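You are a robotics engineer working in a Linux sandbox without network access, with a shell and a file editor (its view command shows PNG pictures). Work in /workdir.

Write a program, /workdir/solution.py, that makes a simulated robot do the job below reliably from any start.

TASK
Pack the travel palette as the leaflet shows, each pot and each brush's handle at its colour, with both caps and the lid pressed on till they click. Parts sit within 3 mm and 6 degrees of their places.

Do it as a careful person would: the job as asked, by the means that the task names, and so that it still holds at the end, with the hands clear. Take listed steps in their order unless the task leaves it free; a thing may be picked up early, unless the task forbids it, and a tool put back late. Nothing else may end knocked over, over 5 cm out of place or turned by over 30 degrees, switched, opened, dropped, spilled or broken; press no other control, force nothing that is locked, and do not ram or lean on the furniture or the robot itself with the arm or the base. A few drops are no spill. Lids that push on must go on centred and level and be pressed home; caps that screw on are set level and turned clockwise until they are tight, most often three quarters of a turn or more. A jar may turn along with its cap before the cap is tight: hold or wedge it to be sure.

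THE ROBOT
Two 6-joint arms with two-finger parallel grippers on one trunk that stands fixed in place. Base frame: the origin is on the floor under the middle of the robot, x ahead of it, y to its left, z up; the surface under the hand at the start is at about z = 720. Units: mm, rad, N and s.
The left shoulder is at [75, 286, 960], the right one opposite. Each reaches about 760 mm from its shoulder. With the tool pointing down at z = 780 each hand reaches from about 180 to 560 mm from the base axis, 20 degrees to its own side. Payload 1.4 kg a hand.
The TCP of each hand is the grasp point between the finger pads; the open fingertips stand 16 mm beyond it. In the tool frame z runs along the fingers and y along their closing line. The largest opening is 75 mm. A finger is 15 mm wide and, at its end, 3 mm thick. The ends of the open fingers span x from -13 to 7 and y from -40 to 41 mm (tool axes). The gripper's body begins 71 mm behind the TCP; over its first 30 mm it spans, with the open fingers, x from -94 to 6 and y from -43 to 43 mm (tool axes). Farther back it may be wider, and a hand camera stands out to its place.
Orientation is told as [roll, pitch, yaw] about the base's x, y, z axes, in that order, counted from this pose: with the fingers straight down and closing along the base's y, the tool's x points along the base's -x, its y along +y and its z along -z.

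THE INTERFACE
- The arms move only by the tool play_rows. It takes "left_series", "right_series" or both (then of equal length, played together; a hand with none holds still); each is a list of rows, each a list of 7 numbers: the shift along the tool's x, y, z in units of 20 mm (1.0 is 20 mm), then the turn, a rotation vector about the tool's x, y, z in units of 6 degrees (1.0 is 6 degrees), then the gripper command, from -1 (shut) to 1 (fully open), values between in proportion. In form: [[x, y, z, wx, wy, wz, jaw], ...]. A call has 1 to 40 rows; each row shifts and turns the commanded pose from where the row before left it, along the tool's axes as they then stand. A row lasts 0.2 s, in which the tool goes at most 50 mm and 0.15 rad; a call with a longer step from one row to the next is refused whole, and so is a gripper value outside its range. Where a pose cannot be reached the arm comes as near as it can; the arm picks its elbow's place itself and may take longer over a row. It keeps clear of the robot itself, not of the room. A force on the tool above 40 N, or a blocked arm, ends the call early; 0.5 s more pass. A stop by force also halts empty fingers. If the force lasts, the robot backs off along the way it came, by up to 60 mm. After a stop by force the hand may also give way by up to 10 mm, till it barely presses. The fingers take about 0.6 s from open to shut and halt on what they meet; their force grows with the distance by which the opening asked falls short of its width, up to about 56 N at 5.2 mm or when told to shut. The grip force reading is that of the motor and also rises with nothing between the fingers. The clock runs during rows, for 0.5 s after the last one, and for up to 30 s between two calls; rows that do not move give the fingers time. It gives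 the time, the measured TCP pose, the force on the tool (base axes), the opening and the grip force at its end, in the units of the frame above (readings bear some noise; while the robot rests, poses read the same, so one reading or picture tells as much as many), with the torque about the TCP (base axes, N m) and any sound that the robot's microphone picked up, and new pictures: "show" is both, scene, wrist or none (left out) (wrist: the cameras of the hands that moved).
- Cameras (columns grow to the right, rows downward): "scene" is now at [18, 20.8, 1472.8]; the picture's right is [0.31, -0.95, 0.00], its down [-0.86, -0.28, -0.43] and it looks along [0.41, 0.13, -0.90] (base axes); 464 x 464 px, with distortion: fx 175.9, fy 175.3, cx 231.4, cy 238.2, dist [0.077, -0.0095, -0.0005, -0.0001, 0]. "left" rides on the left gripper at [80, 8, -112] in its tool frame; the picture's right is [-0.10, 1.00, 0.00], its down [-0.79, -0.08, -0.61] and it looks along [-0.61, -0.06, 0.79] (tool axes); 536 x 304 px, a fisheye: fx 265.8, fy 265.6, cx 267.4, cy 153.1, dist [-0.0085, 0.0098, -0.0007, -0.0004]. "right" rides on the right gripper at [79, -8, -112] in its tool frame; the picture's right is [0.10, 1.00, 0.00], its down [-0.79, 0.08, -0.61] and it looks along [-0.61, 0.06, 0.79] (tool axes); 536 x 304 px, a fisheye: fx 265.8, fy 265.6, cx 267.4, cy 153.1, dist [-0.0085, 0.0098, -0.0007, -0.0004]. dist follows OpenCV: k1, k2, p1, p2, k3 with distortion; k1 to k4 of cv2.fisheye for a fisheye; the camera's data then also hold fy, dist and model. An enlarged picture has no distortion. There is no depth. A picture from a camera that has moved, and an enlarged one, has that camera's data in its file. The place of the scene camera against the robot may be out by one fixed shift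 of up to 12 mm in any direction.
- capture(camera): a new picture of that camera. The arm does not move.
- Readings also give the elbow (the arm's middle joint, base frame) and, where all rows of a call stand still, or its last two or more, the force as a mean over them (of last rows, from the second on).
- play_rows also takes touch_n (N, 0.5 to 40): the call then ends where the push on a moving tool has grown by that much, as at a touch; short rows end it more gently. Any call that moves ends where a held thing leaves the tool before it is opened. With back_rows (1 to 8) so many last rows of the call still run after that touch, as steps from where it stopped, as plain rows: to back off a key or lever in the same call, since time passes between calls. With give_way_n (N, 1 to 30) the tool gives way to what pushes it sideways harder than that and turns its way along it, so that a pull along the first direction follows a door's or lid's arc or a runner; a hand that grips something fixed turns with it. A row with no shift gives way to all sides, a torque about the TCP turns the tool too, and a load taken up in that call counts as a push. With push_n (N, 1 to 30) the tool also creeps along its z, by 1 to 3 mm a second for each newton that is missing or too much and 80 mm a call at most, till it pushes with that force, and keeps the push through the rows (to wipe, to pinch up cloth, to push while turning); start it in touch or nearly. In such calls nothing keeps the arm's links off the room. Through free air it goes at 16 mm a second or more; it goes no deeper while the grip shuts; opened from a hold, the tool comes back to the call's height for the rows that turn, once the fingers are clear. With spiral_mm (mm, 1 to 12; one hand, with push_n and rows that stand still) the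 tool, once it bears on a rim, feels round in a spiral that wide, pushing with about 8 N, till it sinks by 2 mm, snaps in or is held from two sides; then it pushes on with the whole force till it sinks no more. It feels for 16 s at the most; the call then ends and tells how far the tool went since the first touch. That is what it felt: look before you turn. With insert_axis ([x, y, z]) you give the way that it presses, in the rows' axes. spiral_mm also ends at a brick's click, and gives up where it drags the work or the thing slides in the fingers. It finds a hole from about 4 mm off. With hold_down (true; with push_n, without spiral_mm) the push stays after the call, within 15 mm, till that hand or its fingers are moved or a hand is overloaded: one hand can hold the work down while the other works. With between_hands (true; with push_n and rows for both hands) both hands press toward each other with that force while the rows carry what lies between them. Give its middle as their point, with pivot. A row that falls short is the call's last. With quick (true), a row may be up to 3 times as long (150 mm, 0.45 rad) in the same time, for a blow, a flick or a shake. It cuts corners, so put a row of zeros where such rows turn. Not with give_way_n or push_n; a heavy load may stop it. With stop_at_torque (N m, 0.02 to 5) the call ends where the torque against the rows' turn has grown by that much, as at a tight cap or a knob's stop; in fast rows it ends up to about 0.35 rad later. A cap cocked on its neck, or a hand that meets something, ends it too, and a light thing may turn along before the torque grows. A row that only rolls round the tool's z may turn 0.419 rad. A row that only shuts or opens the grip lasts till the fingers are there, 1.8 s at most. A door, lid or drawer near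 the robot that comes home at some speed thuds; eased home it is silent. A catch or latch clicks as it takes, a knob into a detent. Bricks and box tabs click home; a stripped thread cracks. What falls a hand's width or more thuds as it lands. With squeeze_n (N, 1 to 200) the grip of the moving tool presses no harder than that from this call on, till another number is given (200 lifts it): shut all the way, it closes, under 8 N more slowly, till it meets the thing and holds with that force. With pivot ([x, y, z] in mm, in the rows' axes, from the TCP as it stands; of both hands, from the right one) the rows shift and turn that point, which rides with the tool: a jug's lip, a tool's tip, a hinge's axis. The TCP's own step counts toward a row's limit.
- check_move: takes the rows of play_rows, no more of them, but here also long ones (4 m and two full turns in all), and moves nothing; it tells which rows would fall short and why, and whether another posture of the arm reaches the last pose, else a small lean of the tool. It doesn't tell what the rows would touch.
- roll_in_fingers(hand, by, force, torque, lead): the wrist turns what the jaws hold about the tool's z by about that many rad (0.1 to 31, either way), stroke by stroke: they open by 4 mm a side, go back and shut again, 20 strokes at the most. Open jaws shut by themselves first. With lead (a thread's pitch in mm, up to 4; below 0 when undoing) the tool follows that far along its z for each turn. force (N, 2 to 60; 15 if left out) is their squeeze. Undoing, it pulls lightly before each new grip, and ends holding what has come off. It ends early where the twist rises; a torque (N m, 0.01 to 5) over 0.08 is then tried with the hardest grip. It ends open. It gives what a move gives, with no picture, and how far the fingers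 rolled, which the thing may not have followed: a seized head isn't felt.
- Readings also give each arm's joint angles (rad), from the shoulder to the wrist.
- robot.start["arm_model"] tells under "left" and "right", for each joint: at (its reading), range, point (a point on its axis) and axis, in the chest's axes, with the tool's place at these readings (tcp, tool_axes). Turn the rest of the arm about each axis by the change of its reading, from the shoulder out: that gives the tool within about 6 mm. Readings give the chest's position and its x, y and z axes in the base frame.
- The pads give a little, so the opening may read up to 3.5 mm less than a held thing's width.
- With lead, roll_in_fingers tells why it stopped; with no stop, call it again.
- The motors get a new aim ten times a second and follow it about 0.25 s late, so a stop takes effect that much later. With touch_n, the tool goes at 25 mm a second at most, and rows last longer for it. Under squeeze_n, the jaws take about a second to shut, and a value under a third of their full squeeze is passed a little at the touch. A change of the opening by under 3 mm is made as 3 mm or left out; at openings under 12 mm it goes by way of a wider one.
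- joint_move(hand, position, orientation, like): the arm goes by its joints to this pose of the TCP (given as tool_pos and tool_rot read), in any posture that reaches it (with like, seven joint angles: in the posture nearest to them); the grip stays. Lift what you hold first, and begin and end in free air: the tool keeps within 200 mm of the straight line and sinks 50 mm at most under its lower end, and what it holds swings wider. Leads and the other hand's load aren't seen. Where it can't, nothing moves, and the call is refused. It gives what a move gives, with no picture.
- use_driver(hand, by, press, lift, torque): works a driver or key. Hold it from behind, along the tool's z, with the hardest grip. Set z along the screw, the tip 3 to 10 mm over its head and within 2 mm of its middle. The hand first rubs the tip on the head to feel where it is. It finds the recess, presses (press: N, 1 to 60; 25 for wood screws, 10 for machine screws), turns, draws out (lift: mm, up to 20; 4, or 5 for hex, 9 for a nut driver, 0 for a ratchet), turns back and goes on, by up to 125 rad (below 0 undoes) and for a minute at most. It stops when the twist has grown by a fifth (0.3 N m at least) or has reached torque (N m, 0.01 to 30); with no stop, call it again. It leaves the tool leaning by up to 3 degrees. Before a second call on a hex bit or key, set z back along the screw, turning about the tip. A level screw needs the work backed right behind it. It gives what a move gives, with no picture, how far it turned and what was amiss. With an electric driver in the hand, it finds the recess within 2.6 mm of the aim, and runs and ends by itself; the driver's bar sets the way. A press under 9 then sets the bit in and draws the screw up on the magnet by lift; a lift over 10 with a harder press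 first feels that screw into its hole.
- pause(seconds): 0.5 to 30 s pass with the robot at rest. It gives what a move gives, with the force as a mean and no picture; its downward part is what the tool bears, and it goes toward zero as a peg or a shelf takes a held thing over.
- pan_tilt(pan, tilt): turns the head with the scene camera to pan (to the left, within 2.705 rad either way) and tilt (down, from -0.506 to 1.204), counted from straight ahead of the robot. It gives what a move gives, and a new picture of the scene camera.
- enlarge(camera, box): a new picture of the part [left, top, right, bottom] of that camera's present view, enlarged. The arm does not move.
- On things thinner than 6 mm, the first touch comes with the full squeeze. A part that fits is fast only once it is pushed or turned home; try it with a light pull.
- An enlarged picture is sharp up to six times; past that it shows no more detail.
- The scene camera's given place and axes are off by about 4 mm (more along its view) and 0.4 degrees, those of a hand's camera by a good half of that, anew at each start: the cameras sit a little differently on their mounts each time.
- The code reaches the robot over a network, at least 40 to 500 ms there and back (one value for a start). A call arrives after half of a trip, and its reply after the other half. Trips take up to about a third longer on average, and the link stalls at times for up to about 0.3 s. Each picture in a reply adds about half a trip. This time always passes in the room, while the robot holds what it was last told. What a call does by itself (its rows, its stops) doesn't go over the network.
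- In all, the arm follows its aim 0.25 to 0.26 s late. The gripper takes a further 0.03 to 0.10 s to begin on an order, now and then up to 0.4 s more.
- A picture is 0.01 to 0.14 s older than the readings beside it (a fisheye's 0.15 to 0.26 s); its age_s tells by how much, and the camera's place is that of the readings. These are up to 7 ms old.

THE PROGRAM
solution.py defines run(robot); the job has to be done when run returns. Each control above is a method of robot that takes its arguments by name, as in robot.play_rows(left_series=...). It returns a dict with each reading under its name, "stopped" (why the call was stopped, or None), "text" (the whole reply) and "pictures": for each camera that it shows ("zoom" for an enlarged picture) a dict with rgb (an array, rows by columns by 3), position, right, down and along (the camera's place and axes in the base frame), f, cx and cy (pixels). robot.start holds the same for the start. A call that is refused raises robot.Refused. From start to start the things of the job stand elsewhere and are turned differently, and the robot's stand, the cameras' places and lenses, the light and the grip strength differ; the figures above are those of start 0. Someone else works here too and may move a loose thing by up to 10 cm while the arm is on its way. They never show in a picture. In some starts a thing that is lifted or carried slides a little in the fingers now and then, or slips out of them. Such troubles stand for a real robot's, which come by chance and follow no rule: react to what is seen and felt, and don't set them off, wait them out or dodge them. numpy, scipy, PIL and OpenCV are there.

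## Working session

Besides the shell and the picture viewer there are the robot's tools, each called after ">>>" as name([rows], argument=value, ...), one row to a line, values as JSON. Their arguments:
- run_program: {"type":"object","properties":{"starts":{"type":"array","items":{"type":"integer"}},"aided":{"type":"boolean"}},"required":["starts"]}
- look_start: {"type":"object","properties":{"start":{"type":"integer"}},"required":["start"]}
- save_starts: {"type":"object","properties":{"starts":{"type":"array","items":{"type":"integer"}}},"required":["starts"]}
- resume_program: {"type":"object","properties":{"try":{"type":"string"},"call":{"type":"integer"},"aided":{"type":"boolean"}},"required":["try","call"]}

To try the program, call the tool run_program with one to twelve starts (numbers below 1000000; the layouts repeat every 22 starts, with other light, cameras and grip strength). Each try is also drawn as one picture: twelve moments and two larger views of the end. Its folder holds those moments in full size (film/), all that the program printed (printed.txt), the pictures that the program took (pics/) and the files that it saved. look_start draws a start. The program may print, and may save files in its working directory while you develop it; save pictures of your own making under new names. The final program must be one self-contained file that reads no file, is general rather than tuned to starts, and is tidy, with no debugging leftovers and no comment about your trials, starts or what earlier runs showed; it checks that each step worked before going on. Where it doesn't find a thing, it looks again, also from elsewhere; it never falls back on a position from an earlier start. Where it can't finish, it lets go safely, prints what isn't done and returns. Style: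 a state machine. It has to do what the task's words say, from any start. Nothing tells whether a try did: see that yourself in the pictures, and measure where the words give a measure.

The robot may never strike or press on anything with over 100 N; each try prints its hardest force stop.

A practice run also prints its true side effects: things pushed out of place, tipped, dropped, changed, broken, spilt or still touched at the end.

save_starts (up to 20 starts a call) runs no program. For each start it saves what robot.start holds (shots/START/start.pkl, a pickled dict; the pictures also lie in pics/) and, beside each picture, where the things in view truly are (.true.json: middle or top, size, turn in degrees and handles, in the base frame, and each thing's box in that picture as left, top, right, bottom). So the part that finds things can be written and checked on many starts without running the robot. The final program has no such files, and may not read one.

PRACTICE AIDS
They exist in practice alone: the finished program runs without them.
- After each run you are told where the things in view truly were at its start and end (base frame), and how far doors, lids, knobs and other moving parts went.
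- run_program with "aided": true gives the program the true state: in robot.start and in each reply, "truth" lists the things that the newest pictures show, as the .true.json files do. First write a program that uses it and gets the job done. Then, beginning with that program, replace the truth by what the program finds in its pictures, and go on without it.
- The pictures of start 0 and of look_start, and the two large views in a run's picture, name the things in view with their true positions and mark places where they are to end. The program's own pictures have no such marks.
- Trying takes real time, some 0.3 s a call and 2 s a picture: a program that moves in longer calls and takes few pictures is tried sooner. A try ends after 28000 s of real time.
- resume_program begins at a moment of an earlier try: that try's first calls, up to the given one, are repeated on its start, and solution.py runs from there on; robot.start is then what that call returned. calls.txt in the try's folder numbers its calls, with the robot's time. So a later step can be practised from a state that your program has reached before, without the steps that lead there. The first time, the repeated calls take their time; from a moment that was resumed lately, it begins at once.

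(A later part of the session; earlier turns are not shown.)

```bash
cd /workdir/dev; wc -l src/*.py; cat src/a_geometry.py src/b_view.py
```

```text
  115 src/a_geometry.py
  189 src/b_view.py
  152 src/c_tray.py
  230 src/d_parts.py
   64 src/e_ground.py
  283 src/f_arm.py
  154 src/g_plan.py
 1187 total
"""Packs the travel palette: pots, then caps, then brushes, then the lid.

The head camera surveys the table, the hand cameras guide every grasp and every
placement, and each arm's errors are learnt from pictures of the tray.
Lengths are in mm and angles in rad. The world frame is the robot's base frame
as the head camera first sees it.
"""
import itertools
from dataclasses import dataclass, field

import cv2
import numpy as np
from scipy.spatial.transform import Rotation

# ---------------------------------------------------------------- geometry

X, Y, Z = np.eye(3)
DEG = np.pi / 180
TOOL_DOWN = np.diag([-1.0, 1.0, -1.0])
norm = np.linalg.norm


def unit(v):
    return v / (norm(v, axis=-1, keepdims=True) + 1e-12)


def turn(vector):
    return Rotation.from_rotvec(vector).as_matrix()


def turn_of(matrix):
    return Rotation.from_matrix(matrix).as_rotvec()


def angle_between(a, b):
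    return np.arctan2(norm(np.cross(a, b), axis=-1), np.sum(a * b, axis=-1))


def swing(a, b):
    """The smallest rotation that takes direction a to direction b."""
    axis = np.cross(a, b)
    if norm(axis) < 1e-9:
        axis = np.cross(a, X if abs(a[0]) < 0.9 else Y)
    return turn(unit(axis) * angle_between(a, b))


def tool_axes(yaw, pitch):
    """Fingers down, turned by yaw and pointing outward by pitch."""
    return turn(Z * yaw) @ turn(-Y * pitch) @ TOOL_DOWN


def circle(centre, radius, angles):
    """Points and tangents of a circle about the z axis."""
    c, s = np.cos(angles), np.sin(angles)
    return centre + radius * np.c_[c, s, 0 * c], np.c_[-s, c, 0 * c]


def around(count):
    return (np.arange(count) + 0.5) * 2 * np.pi / count


def segment(a, b, count):
    """Points and tangents inside the straight line from a to b."""
    a, b = np.array(a, float), np.array(b, float)
    share = np.linspace(0, 1, count + 2)[1:-1, None]
    return a + (b - a) * share, np.tile(unit(b - a), (count, 1))


def rectangle(x0, x1, y0, y1, z, count):
    corners = [(x0, y0, z), (x1, y0, z), (x1, y1, z), (x0, y1, z)]
    return [segment(corners[i - 1], corners[i], count) for i in range(4)]


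def corners_of(box):
    return np.array(list(itertools.product(box[0:2], box[2:4], box[4:6])), float)


def joined(edges):
    return np.vstack([e[0] for e in edges]), np.vstack([e[1] for e in edges])


class Pose:
    """A rigid placement: position p and rotation matrix R."""

    def __init__(self, p=(0, 0, 0), R=np.eye(3)):
        self.p, self.R = np.array(p, float), np.array(R, float)

    def __matmul__(self, other):
        return Pose(self.p + self.R @ other.p, self.R @ other.R)

    def __call__(self, points):
        return self.p + np.asarray(points, float) @ self.R.T

    def __sub__(self, other):
        """The shift and turn, in world axes, that lead from other to self."""
        return np.r_[self.p - other.p, turn_of(self.R @ other.R.T)]

    @property
    def inv(self):
        return Pose(-self.p @ self.R, self.R.T)

    @property
    def axis(self):
        return self.R[:, 2]

    def shifted(self, shift):
        return Pose(self.p + shift, self.R)

    def nudged(self, step):
        return Pose(self.p + step[:3], turn(step[3:]) @ self.R)

    def toward(self, other, share):
        return self.nudged((other - self) * share)


# ---------------------------------------------------------------- pictures

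# Ranges of hue (degrees), saturation and brightness (the board's is 1).
PAINTS = {
    "red": ((346, 369), (0.52, 2), (0.40, 9)),
    "brown": ((5, 26), (0.28, 0.73), (0.15, 0.90)),
    "orange": ((13, 35), (0.58, 2), (0.30, 9)),
    "brass": ((37, 50), (0.42, 0.72), (0.35, 9)),
    "yellow": ((44, 62), (0.58, 2), (0.35, 9)),
    "green": ((70, 118), (0.32, 2), (0.15, 9)),
    "azure": ((206, 228), (0.38, 2), (0.20, 9)),
    "blue": ((227, 260), (0.33, 2), (0.20, 9)),
    "purple": ((292, 346), (0.27, 2), (0.20, 9)),
    "white": (None, (-1, 0.26), (0.47, 9)),
    "black": (None, (-1, 0.36), (-1, 0.45)),
    "board": ((27, 44), (0.25, 0.52), (0.35, 9)),
    "table": ((90, 165), (0.09, 0.34), (0.22, 0.9)),
    "cloth": ((204, 230), (0.14, 0.40), (0.20, 9)),
}


def within(value, limits, softness):
    inside = np.minimum(value - limits[0], limits[1] - value)
    return np.clip(inside / softness + 0.5, 0, 1)


def camera_pose(picture):
    u, _, v = np.linalg.svd(np.array([picture["right"], picture["down"], picture["along"]]).T)
    return Pose(picture["position"], u @ v)


class View:
    """An enlarged (pinhole) picture and the pose of the camera that took it."""

    def __init__(self, picture, pose, balance=(1, 1, 1)):
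        self.pose = pose
        self.f = float(picture["f"])
        self.centre = np.array([picture["cx"], picture["cy"]], float)
        self.raw = cv2.GaussianBlur(picture["rgb"].astype(np.float32), (0, 0), 0.8)
        self.size = np.array(self.raw.shape[1::-1])
        self.free = self.between_fingers = np.ones(self.raw.shape[:2], np.uint8)
        self.set_balance(balance)

    def set_balance(self, balance):
        self.rgb = self.raw * np.float32(balance)
        self.hue, self.saturation, value = cv2.split(cv2.cvtColor(self.rgb + 2, cv2.COLOR_RGB2HSV))
        self.brightness, self.paints = value / np.percentile(value, 70), {}
        board = self.paint("board") > 0.9
        if board.mean() > 0.03:
            self.brightness = value / np.median(value[board])
        self.paints = {}

    def paint(self, name):
        """For each pixel, how well it matches a paint, from 0 to 1."""
        if name not in self.paints:
            hues, saturations, values = PAINTS[name]
            match = within(self.saturation, saturations, 0.1) * within(self.brightness, values, 0.14)
            if hues:
                middle = np.mean(hues)
                match *= within((self.hue - middle + 180) % 360 - 180 + middle, hues, 6)
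            else:
                match *= 1 - np.maximum(self.paint("table"), self.paint("cloth"))
            self.paints[name] = match.astype(np.float32)
        return self.paints[name]

    def depth(self, points):
        return (points - self.pose.p) @ self.pose.axis

    def project(self, points):
        local = (np.asarray(points, float) - self.pose.p) @ self.pose.R
        return local[..., :2] / np.maximum(local[..., 2:], 1.0) * self.f + self.centre

    def ray(self, pixels):
        flat = (np.asarray(pixels, float) - self.centre) / self.f
        return np.concatenate([flat, np.ones_like(flat[..., :1])], -1) @ self.pose.R.T

    def hit(self, pixels, z):
        """Where the rays through pixels meet the level plane at height z."""
        ray = self.ray(pixels)
        return self.pose.p + ray * (z - self.pose.p[2]) / np.minimum(ray[..., 2:], -1e-3)

    def sample(self, image, pixels):
        grid = np.asarray(pixels, np.float32).reshape(len(pixels), -1, 2)
        values = cv2.remap(image, grid[..., 0], grid[..., 1], cv2.INTER_LINEAR)
        return values.reshape(np.shape(pixels)[:-1] + image.shape[2:])

    def shows(self, points, free=None):
        pixels = self.project(points)
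        inside = (pixels > 3).all(-1) & (pixels < self.size - 4).all(-1) & (self.depth(points) > 20)
        column, row = np.clip(pixels, 0, self.size - 1).astype(int).T
        return inside & ((self.free if free is None else free)[row, column] > 0)

    def cover(self, mask, points, margin=0):
        """Clears the outline of a convex body in a mask."""
        points = points[self.depth(points) > 10]
        if len(points) > 2:
            hull = cv2.convexHull(np.clip(self.project(points), -4e3, 4e3).astype(np.int32))
            cv2.fillConvexPoly(mask, hull, 0)
            if margin:
                cv2.polylines(mask, [hull], True, 0, 2 * margin)


@dataclass
class Fit:
    """A body's pose as measured in one view."""
    pose: Pose
    information: np.ndarray = field(default_factory=lambda: np.zeros((6, 6)))
    matched: int = 0
    support: float = 0.0
    colour: float = 0.0

    @property
    def score(self):
        return self.support + self.colour


def spread(shift, tilt):
    """The information matrix of a pose that is known to these deviations."""
    return np.diag(1 / np.r_[np.ones(3) * shift, np.ones(3) * tilt] ** 2)


def edge_profiles(view, points, tangents, reach):
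    """Contrast across projected edges, in half pixel steps from -reach to reach."""
    pixels = view.project(points)
    along = unit(view.project(points + 0.1 * tangents) - pixels)
    across = np.c_[-along[:, 1], along[:, 0]]
    steps = np.arange(-reach - 1, reach + 1.1, 0.5)
    grid = (pixels[:, None, None] + across[:, None, None] * steps[:, None, None]
            + along[:, None, None] * np.array([-1.5, 0, 1.5])[:, None])
    colours = np.sqrt(view.sample(view.rgb, grid).mean(2) + 10) * 20
    return pixels, across, steps[1:-1], norm(colours[:, 2:] - colours[:, :-2], axis=2)


def find_edges(view, points, tangents, reach):
    """For each edge point: its normal, the offset to the edge that is seen, and if there is one."""
    _, across, steps, contrast = edge_profiles(view, points, tangents, reach)
    before, middle, after = contrast[:, :-2], contrast[:, 1:-1], contrast[:, 2:]
    peaks = middle * ((middle >= before) & (middle >= after))
    best = np.argmax(np.sqrt(peaks) / (1 + (steps[1:-1] / reach) ** 2), axis=1)
    a, b, c, peak = (v[np.arange(len(points)), best] for v in (before, middle, after, peaks))
    offset = steps[best + 1] + 0.5 * np.clip(0.5 * (a - c) / np.minimum(a - 2 * b + c, -1e-6), -1, 1)
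    return across, offset, peak > 3


def pixel_rates(view, pose, points, directions):
    """How the pixels of a body's points move along directions with the body's pose."""
    local = (points - view.pose.p) @ view.pose.R
    slant = -np.sum(directions * local[:, :2], axis=1) / local[:, 2]
    rate = (np.c_[directions, slant] * view.f / local[:, 2:]) @ view.pose.R.T
    return np.c_[rate, np.cross(points - pose.p, rate)]


def fit_edges(view, edges_at, pose, prior, reaches, free=None, mean=None):
    """Moves a body till its edges lie on those of the picture."""
    mean, fit = mean or pose, Fit(pose)
    for reach in reaches:
        points, tangents = edges_at(pose, view.pose.p)
        shown = view.shows(points, free)
        if shown.sum() < 12:
            return Fit(pose)
        points, tangents = points[shown], tangents[shown]
        across, offset, found = find_edges(view, points, tangents, reach)
        rates = pixel_rates(view, pose, points, across)
        step, scale = np.zeros(6), max(0.6, reach / 4)
        for _ in range(6):
            weight = found / (1 + ((offset - rates @ step) / scale) ** 2) / (2 * scale) ** 2
            information = (rates.T * weight) @ rates
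            step = np.linalg.solve(information + prior, (rates.T * weight) @ offset - prior @ (pose - mean))
        pose = pose.nudged(step)
        matched = found & (np.abs(offset - rates @ step) < 0.9)
        fit = Fit(pose, information, int(matched.sum()), float(matched.mean()))
    return fit


def slide_edges(view, edges_at, pose, reach, free=None):
    """Shifts a body across the view to where its edges meet the most contrast."""
    points, tangents = edges_at(pose, view.pose.p)
    shown = view.shows(points, free)
    if shown.sum() < 12:
        return pose
    points = points[shown]
    _, across, steps, contrast = edge_profiles(view, points, tangents[shown], 1.5 * reach)
    contrast = cv2.GaussianBlur(np.minimum(contrast, 15), (13, 1), 2.5)
    shifts = np.array(list(itertools.product(np.arange(-reach, reach + 1), repeat=2)))
    index = np.round((shifts @ across.T - steps[0]) * 2).astype(int)
    best = shifts[np.argmax(contrast[np.arange(len(points)), index].sum(1))]
    return pose.shifted(view.pose.R[:, :2] @ best * np.median(view.depth(points)) / view.f)
```

```bash
cd /workdir/dev; cat src/c_tray.py src/d_parts.py
```

```text
# ---------------------------------------------------------------- the tray
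# The tray's frame lies under its middle on the board, x across it, y along it.

TABLE_Z, BOARD_Z = 720.0, 729.0
BOARD_HALF = (165.0, 440.0)
WORK_AREA = (-235, 290, -530, 530)
REST_X, REST_Y, REST_SLOTS = (-54.5, 27.4), (-303, -188), (-199.5, -246, -291.5)
DECK, WELL_FLOOR, BAY_FLOOR, MIXING_FLOOR, LEDGE, LIP = 15.2, 4.4, 4.8, 7.7, 17.4, 26.0
WELL_X, WELL_RADIUS, DOT_X, BAY_DOT_X = 75.0, 18.16, 45.65, -73.22
WELL_Y = 122.56 - 54.07 * np.arange(4)
WELLS = {paint: np.array([side * WELL_X, y, WELL_FLOOR])
         for side, paints in ((1, ("blue", "black", "green", "red")),
                              (-1, ("white", "brown", "orange", "yellow")))
         for paint, y in zip(paints, WELL_Y)}
SLOTS = {"black": -85.63, "purple": -111.6, "orange": -137.6}
MIXING = (-34.24, 34.24, -58.74, 141.61)
LIP_INNER, LIP_OUTER, LEDGE_OUTER = (103.77, 151.36), (107.26, 154.98), (111.3, 159.1)
DIVIDER = (-71.87, -68.33)
RIBS = ((34.45, 6.5), (-47.31, 5.45))
RIB_HALF, NOTCH, RIB_TOP = 2.87, 14.0, 20.1
DOTS = ([(paint, np.array([np.sign(well[0]) * DOT_X + 1, well[1], DECK])) for paint, well in WELLS.items()]
        + [(paint, np.array([BAY_DOT_X - 1, y, BAY_FLOOR])) for paint, y in SLOTS.items()])


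def centred(half):
    return (-half[0], half[0], -half[1], half[1])


def frame_boxes(inner, outer, top):
    return [(-outer[0], outer[0], -outer[1], -inner[1], 0, top), (-outer[0], outer[0], inner[1], outer[1], 0, top),
            (-outer[0], -inner[0], -outer[1], outer[1], 0, top), (inner[0], outer[0], -outer[1], outer[1], 0, top)]


def tray_walls():
    boxes = frame_boxes(LIP_INNER, LEDGE_OUTER, LEDGE) + frame_boxes(LIP_INNER, LIP_OUTER, LIP)
    boxes.append((-LIP_INNER[0], LIP_INNER[0], *DIVIDER, 0, LIP))
    for x, half in RIBS:
        boxes.append((x - RIB_HALF, x + RIB_HALF, -LIP_INNER[1], DIVIDER[0], 0, NOTCH))
        ends = [DIVIDER[0]] + [y + side * half for y in SLOTS.values() for side in (1, -1)] + [-LIP_INNER[1]]
        boxes += [(x - RIB_HALF, x + RIB_HALF, low, high, 0, RIB_TOP) for high, low in zip(ends[::2], ends[1::2])]
    return np.array(boxes)


def dab(x, y, z, first, second):
    """The outline of a colour dot, which is two overlapping discs (dx, dy, radius)."""
    return [circle(np.array([x + dx, y + dy, z]), radius, np.radians(angles))
            for (dx, dy, radius), angles in ((first, np.arange(34, 200, 22.5)), (second, np.arange(236, 360, 22.5)))]


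def tray_marks():
    """Edges that can't be mistaken for their neighbours."""
    edges = rectangle(*MIXING, DECK, 16)
    for x, y, _ in WELLS.values():
        edges.append(circle(np.array([x, y, DECK]), WELL_RADIUS, around(24)))
        edges += dab(np.sign(x) * DOT_X, y, DECK, (0.35, 1.25, 6.18), (1.83, -1.43, 5.8))
    for y in SLOTS.values():
        edges += dab(BAY_DOT_X, y, BAY_FLOOR, (-1.88, 1.24, 7.87), (0.01, -1.91, 7.31))
    return edges


def tray_lines():
    edges = (rectangle(*centred(LIP_OUTER), LIP, 24) + rectangle(*centred(LIP_INNER), LIP, 24)
             + rectangle(*centred(LEDGE_OUTER), LEDGE, 24))
    edges += [segment((-LIP_INNER[0], y, LIP), (LIP_INNER[0], y, LIP), 16) for y in DIVIDER]
    for (x, half), y, side in itertools.product(RIBS, SLOTS.values(), (-1, 1)):
        edges.append(segment((x + side * RIB_HALF, y - half, NOTCH), (x + side * RIB_HALF, y + half, NOTCH), 3))
        edges.append(segment((x - RIB_HALF, y + side * half, RIB_TOP), (x + RIB_HALF, y + side * half, RIB_TOP), 2))
    return edges


TRAY_WALLS = tray_walls()


def behind_boxes(points, eye, boxes):
    rays = unit(eye - points)[:, None] + 1e-9
    low, high = ((side - points[:, None]) / rays for side in (boxes[:, 0::2] + 0.05, boxes[:, 1::2] - 0.05))
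    enter, leave = np.minimum(low, high).max(2), np.maximum(low, high).min(2)
    return ((leave > enter) & (leave > 0)).any(1)


def edge_model(edges, boxes):
    """A function that gives those edges of a body which its boxes don't hide."""
    points, tangents = joined(edges)

    def edges_at(pose, eye):
        seen = ~behind_boxes(points, pose.inv(eye), boxes)
        return pose(points[seen]), tangents[seen] @ pose.R.T
    return edges_at


TRAY_MARKS = edge_model(tray_marks(), TRAY_WALLS)
TRAY_EDGES = edge_model(tray_marks() + tray_lines(), TRAY_WALLS)


def search_tray(view, guess, reach, turns):
    """Finds the pattern of colour dots within reach of a guess; gives a rough pose or None."""
    cell, slack = 2.0, 5
    axis = np.arange(-reach - 190, reach + 190, cell)
    plane = np.stack(np.meshgrid(axis, axis, [DECK], indexing="ij"), -1)[:, :, 0]
    pixels = view.project(guess(plane))
    dots = [dot for dot in DOTS if dot[0] not in ("white", "black")]
    white = view.sample(view.paint("white"), pixels)
    spots, loose = {}, {}
    for paint in {dot[0] for dot in dots}:
        flat = view.sample(view.paint(paint), pixels)
        spots[paint] = (cv2.GaussianBlur(flat, (0, 0), 1.5) - 1.3 * cv2.blur(flat, (13, 13))) * cv2.blur(white, (13, 13))
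        loose[paint] = cv2.GaussianBlur(cv2.dilate(spots[paint].clip(0, 0.2), np.ones((slack, slack))), (0, 0), 1)
    span, best = int(2 * reach / cell), (0, None)
    for angle in turns:
        starts = [np.round((turn(Z * angle) @ point + 190)[:2] / cell).astype(int) for _, point in dots]
        total = sum(loose[paint][i:i + span, j:j + span] for (paint, _), (i, j) in zip(dots, starts))
        if total.max() > best[0]:
            best = total.max(), np.array(starts) + np.unravel_index(total.argmax(), total.shape), angle, total
    if best[1] is None:
        return None
    pairs = []
    for (paint, point), (i, j) in zip(dots, best[1]):
        patch = spots[paint][i - slack:i + slack + 1, j - slack:j + slack + 1]
        if patch.max() > 0.05:
            weight = (patch - 0.5 * patch.max()).clip(0)[..., None]
            near = pixels[i - slack:i + slack + 1, j - slack:j + slack + 1]
            pairs.append((point, (near * weight).sum((0, 1)) / weight.sum()))
    if len(pairs) < 3:
        return None
    shift = np.array(np.unravel_index(best[3].argmax(), best[3].shape)) * cell - reach
    start = pose = guess @ Pose([*shift, 0], turn(Z * best[2]))
    points, seen = (np.array(column) for column in zip(*pairs))
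    prior = spread(15, 0.05)
    for _ in range(5):
        miss = seen - view.project(pose(points))
        weight = np.tile(1 / (1 + norm(miss, axis=1) ** 2 / 9), 2)
        rates = np.vstack([pixel_rates(view, pose, pose(points), np.tile(d, (len(points), 1))) for d in np.eye(2)])
        pose = pose.nudged(np.linalg.solve((rates.T * weight) @ rates + prior,
                                           (rates.T * weight) @ miss.T.ravel() - prior @ (pose - start)))
    return pose


def fit_tray(view, pose, prior, free=None, reach=6):
    rough = fit_edges(view, TRAY_MARKS, pose, prior, (reach, (reach + 2) / 2), free)
    return fit_edges(view, TRAY_EDGES, rough.pose, prior, (3, 2, 2), free, pose)


def white_balance(view, tray):
    """Gains that make the tray's deck grey, or None if too little of it shows."""
    points = tray([(side * x, y, DECK) for side in (1, -1) for x in (45, 58, 92) for y in WELL_Y[1:] + 27])
    points = points[view.shows(points)]
    if len(points) < 5:
        return None
    colours = view.sample(view.raw, view.project(points))
    return np.median(colours.mean(1, keepdims=True) / colours, axis=0)


# ---------------------------------------------------------------- the parts

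class Turned:
    """A body of revolution about z, given by rings (z, radius, paint above it, is a sharp edge)."""

    def __init__(self, rings, bulk=()):
        self.z, self.r = (np.array([ring[i] for ring in rings], float) for i in (0, 1))
        self.paints = [ring[2] for ring in rings[:-1]]
        self.sharp = [i for i, ring in enumerate(rings) if ring[3]]
        self.normals = unit(np.c_[np.diff(self.z), -np.diff(self.r)])
        self.rings = np.array([circle(Z * z, r, around(20))[0] for z, r in zip(self.z, self.r)])
        self.hull = self.rings.reshape(-1, 3)
        self.radius = self.r.max()
        self.solids = [self.hull, *bulk]
        run = np.r_[0, np.cumsum(np.hypot(np.diff(self.z), np.diff(self.r)))]
        self.skin = np.vstack([circle(Z * np.interp(s, run, self.z), max(np.interp(s, run, self.r) - 1, 0), around(12))[0]
                               for s in np.linspace(0, run[-1], int(run[-1] / 4))])

    def hidden(self, points, eye):
        share = (self.z - points[:, 2:]) / (eye[2] - points[:, 2:] + 1e-9)
        crossing = points[:, None, :2] + share[..., None] * (eye - points)[:, None, :2]
        return ((share > 1e-6) & (share < 1) & (norm(crossing, axis=2) < self.r - 0.4)).any(1)

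    def edges(self, pose, eye):
        eye, edges = pose.inv(eye), []
        facing, distance = np.arctan2(eye[1], eye[0]), norm(eye[:2])
        for i in self.sharp:
            angles = facing + around(int(np.clip(2.2 * self.r[i], 12, 40)))
            points, tangents = circle(Z * self.z[i], self.r[i], angles)
            rays = unit(eye - points)
            rays = np.c_[rays[:, 0] * np.cos(angles) + rays[:, 1] * np.sin(angles), rays[:, 2]]
            seen = (rays @ self.normals[i - 1:i + 1].T > 0.15).any(1)
            edges.append((points[seen], tangents[seen]))
        for i in np.flatnonzero(np.diff(self.z) > 5) if distance > 1.5 * self.radius else ():
            for side in (1, -1):
                angle = np.array([facing + side * np.arccos(self.r[i] / distance)])
                ends = [circle(Z * self.z[k], self.r[k], angle)[0][0] for k in (i, i + 1)]
                edges.append(segment(*ends, int((self.z[i + 1] - self.z[i]) / 3)))
        points, tangents = joined(edges)
        seen = ~self.hidden(points, eye)
        return pose(points[seen]), tangents[seen] @ pose.R.T

    def patches(self, pose, eye):
        """Convex pieces (points, paint), the farthest first."""
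        level = pose.inv(eye)[2]
        below = [i for i in range(len(self.paints)) if self.z[i] + self.z[i + 1] < 2 * level]
        above = [i for i in reversed(range(len(self.paints))) if i not in below]
        return [(pose(self.rings[i:i + 2].reshape(-1, 3)), self.paints[i]) for i in above + below]


class Bar:
    """The lid's handle, along x; the clear shell under it hardly shows."""

    def __init__(self, half, paint):
        x, y, z = half
        box = np.array([-x, x, -y, y, -z, z])
        lines = [segment((-x + 2, j * y, k * z), (x - 2, j * y, k * z), 22) for j in (1, -1) for k in (1, -1)]
        lines += [segment((i * x, 1 - y, k * z), (i * x, y - 1, k * z), 7) for i in (1, -1) for k in (1, -1)]
        lines += [segment((i * x, j * y, 1 - z), (i * x, j * y, z - 1), 5) for i in (1, -1) for j in (1, -1)]
        self.edges = edge_model(lines, box[None])
        self.hull, self.paints, self.radius = corners_of(box), [paint], y
        self.solids = [self.hull, corners_of((*centred(LID_HALF), -LID_DROP, -z))]
        self.skin = joined(rectangle(*centred(np.array(LID_HALF) - 1), -LID_DROP, 40))[0]

    def patches(self, pose, eye):
        return [(pose(self.hull), self.paints[0])]


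POT_HALF, CAP_HALF, LID_HALF = 18.25, 5.7, (159.0, 111.5)
LID_SHELL, HANDLE_HALF = 32.0, (39.6, 6.65, 8.0)
LID_DROP = LID_SHELL + HANDLE_HALF[2]


def pot_shape(paint, capped):
    """A pot about the middle of its capped height."""
    rings = [(0, 0, "white", False), (0, 15.2, "white", True), (1.6, 16.8, "white", True),
             (5.0, 16.95, paint, paint != "white"), (21.55, 17.05, "white", paint != "white")]
    if capped:
        rings += [(25.1, 17.3, paint, True), (36.2, 17.3, paint, True), (36.5, 0, None, False)]
    else:
        rings += [(24.7, 17, "white", True), (26.0, 13.5, "white", False), (32.8, 13.55, "white", True),
                  (32.8, 12.1, paint, paint != "white"), (32.8, 0, None, False)]
    return Turned([(z - POT_HALF, *rest) for z, *rest in rings])


def cap_shape(paint):
    return Turned([(-CAP_HALF, 0, paint, False), (-CAP_HALF, 17.3, paint, True),
                   (CAP_HALF - 0.3, 17.3, paint, True), (CAP_HALF, 0, None, False)])


def brush_shape(paint):
    """A brush's handle and ferrule about the middle of the whole brush, bristles toward z."""
    rings = [(-97.5, 0, paint, False), (-97.5, 3.05, paint, True), (-50, 4.05, paint, False),
             (-20, 4.6, paint, False), (10, 5.25, paint, False),
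             (42.5, 5.05, "brass", True), (52, 4.55, "brass", False), (52, 0, None, False)]
    return Turned(rings, [corners_of((-6, 6, -9, 9, 52, 97.5))])


@dataclass(eq=False)
class Part:
    name: str
    kind: str
    paint: str
    shape: object
    goal: Pose
    pose: Pose = None
    packed: bool = False

    @property
    def slim(self):
        return self.kind in ("brush", "lid")


def leaflet_parts():
    """All parts in the leaflet's order, with their places in the tray's frame."""
    pots = {"red": "cadmium red", "green": "sap green", "black": "lamp black", "blue": "cobalt blue",
            "yellow": "lemon yellow", "orange": "raw sienna", "brown": "burnt sienna", "white": "titanium white"}
    brushes = {"black": "short flat", "purple": "fan blender", "orange": "sable"}
    open_pots = ("white", "blue")
    parts = [Part(name + " pot", "pot", paint, pot_shape(paint, paint not in open_pots), Pose(WELLS[paint] + Z * POT_HALF))
             for paint, name in pots.items()]
    parts += [Part(paint + " pot cap", "cap", paint, cap_shape(paint), Pose(WELLS[paint] + Z * (2 * POT_HALF - CAP_HALF)))
              for paint in open_pots]
    parts += [Part(name + " brush", "brush", paint, brush_shape(paint), Pose([0, SLOTS[paint], NOTCH + 5], swing(Z, X)))
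              for paint, name in brushes.items()]
    lid = Part("lid", "lid", "azure", Bar(HANDLE_HALF, "azure"), Pose(Z * (LEDGE + LID_DROP), turn(Z * np.pi / 2)))
    return parts + [lid]


def match_colours(view, part, poses, slack, free):
    """Slides each pose across the view to where the part's colours match best; gives (quality, pose) pairs."""
    cell = 1.5 if not part.slim else 1.0
    middle, depth = view.project(poses[0].p), view.depth(poses[0].p)
    step, margin = cell * view.f / depth, int(slack / cell)
    outline = (view.project(np.vstack([pose(part.shape.hull) for pose in poses])) - middle) / step
    low = np.maximum(np.floor(outline.min(0)) - 3, -200).astype(int)
    high = np.minimum(np.ceil(outline.max(0)) + 3, 200).astype(int)
    grid = middle + step * np.stack(np.meshgrid(*(np.arange(a - margin, b + margin) for a, b in zip(low, high))), -1)
    usable = view.sample(free, grid).astype(np.float32)
    paints = sorted(set(part.shape.paints))
    maps = {paint: view.sample(view.paint(paint), grid) for paint in paints}
    results = []
    for pose in poses:
        labels = np.zeros((high - low)[::-1], np.uint8)
        for points, paint in part.shape.patches(pose, view.pose.p):
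            corners = ((view.project(points) - middle) / step - low).clip(-1e3, 1e3)
            cv2.fillConvexPoly(labels, cv2.convexHull((corners * 16).astype(np.int32)), paints.index(paint) + 1, shift=4)
        body = (labels > 0).astype(np.float32)
        surround = cv2.dilate(body, np.ones((5, 5))) - body
        total = -cv2.matchTemplate(maps[part.paint] * usable, surround, cv2.TM_CCORR)
        for i, paint in enumerate(paints):
            total += cv2.matchTemplate((2 * maps[paint] - 1) * usable, np.float32(labels == i + 1), cv2.TM_CCORR)
        total /= 0.8 * cv2.matchTemplate(usable, body, cv2.TM_CCORR) + 0.2 * body.sum() + 1
        row, column = np.unravel_index(total.argmax(), total.shape)
        shift = view.pose.R[:, :2] @ [column - margin, row - margin] * cell
        results.append((float(total.max()), pose.shifted(shift)))
    return sorted(results, key=lambda result: -result[0])


def fit_part(view, part, pose, prior, free, mean=None):
    """Fits a part's edges from a pose that is within about 2 mm across the view."""
    reach = float(np.clip(np.round(2.2 * view.f / view.depth(pose.p)), 2, 7))
    fit = fit_edges(view, part.shape.edges, pose, prior, (reach, (reach + 2) // 2, 2, 2), free, mean)
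    fit.colour = match_colours(view, part, [fit.pose], 0, free)[0][0]
    return fit


def stances(part):
    """The ways in which a pot or cap may stand, lean or lie."""
    tilts = [(0, 0)] + [(25 * DEG, a) for a in around(8)]
    if part.kind == "pot":
        tilts += [(90 * DEG, a) for a in around(16)] + [(180 * DEG, 0)]
    return [turn(tilt * np.array([np.cos(a), np.sin(a), 0])) for tilt, a in tilts]


def leaning(pose):
    return 0.17 < abs(pose.axis[2]) < 0.985


def rough_places(view, part, tray, free):
    """Lists of poses, one list for each patch of the part's colour that may be the part."""
    cell = 1.5 if part.slim else 3.0
    height = {"pot": 20, "cap": 8, "brush": 19, "lid": LID_DROP}[part.kind]
    x0, x1, y0, y1 = WORK_AREA
    plane = tray(np.stack(np.meshgrid(np.arange(x0, x1, cell), np.arange(y0, y1, cell), [height]), -1)[:, :, 0])
    pixels = view.project(plane)
    flat = view.sample(view.paint(part.paint) * free, pixels) * (view.depth(plane) > 20)
    if not part.slim:
        blob = cv2.GaussianBlur(flat, (0, 0), 3) - 0.7 * cv2.blur(flat, (25, 25))
        peaks = np.argwhere((blob == cv2.dilate(blob, np.ones((9, 9)))) & (blob > 0.12))
        peaks = sorted(peaks, key=lambda peak: -blob[tuple(peak)])[:5]
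        return [[Pose(plane[tuple(peak)], R) for R in stances(part)] for peak in peaks]
    count, labels = cv2.connectedComponents(cv2.morphologyEx(np.uint8(flat > 0.5), cv2.MORPH_CLOSE, np.ones((3, 3))))
    places = []
    for label in np.flatnonzero(np.bincount(labels.ravel())[1:] > 120) + 1:
        points = plane[labels == label]
        variances, axes = np.linalg.eigh(np.cov(points.T))
        length, width = np.sqrt(12 * variances[:0:-1])
        if part.kind == "brush" and 70 < length < 190 and width < 25:
            places += [[Pose(points.mean(0) + 22 * along, swing(Z, along))] for along in (axes[:, 2], -axes[:, 2])]
        elif part.kind == "lid" and 55 < length < 125 and width < 40:
            yaw = np.arctan2(axes[1, 2], axes[0, 2])
            places.append([Pose(points.mean(0), turn(Z * (yaw + a * DEG))) for a in range(-8, 9, 2)])
    return places


def best_stances(view, part, poses, ground, free, slack):
    """Fits the poses that suit both the ground and the colours in the view; gives fits, the best first."""
    poses = [ground.rested(part, pose, view.pose.p) for pose in poses]
    uneven = not part.slim and ground.uneven(poses[0].p)
    poses = [pose for pose in poses if uneven or not leaning(pose)]
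    fits = []
    for quality, pose in match_colours(view, part, poses, slack, free)[:4]:
        if quality > 0:
            pose = ground.rested(part, pose, view.pose.p)
            give = 0.15 if leaning(pose) else 0.025
            fit = fit_part(view, part, pose, spread(4, [give, give, 0.2]), free)
            fit.colour -= leaning(pose) * (0.25 if part.kind == "pot" else 0.05)
            fits.append(fit)
    return sorted(fits, key=lambda fit: -fit.score)


def search_part(view, part, ground, free):
    """Looks for a part all over the work area; gives one fit for each likely place, the best first."""
    fits = []
    for poses in rough_places(view, part, ground.tray, free):
        fits += best_stances(view, part, poses, ground, free, 25 if part.kind == "brush" else 13)[:1]
    return sorted(fits, key=lambda fit: -fit.score)
```

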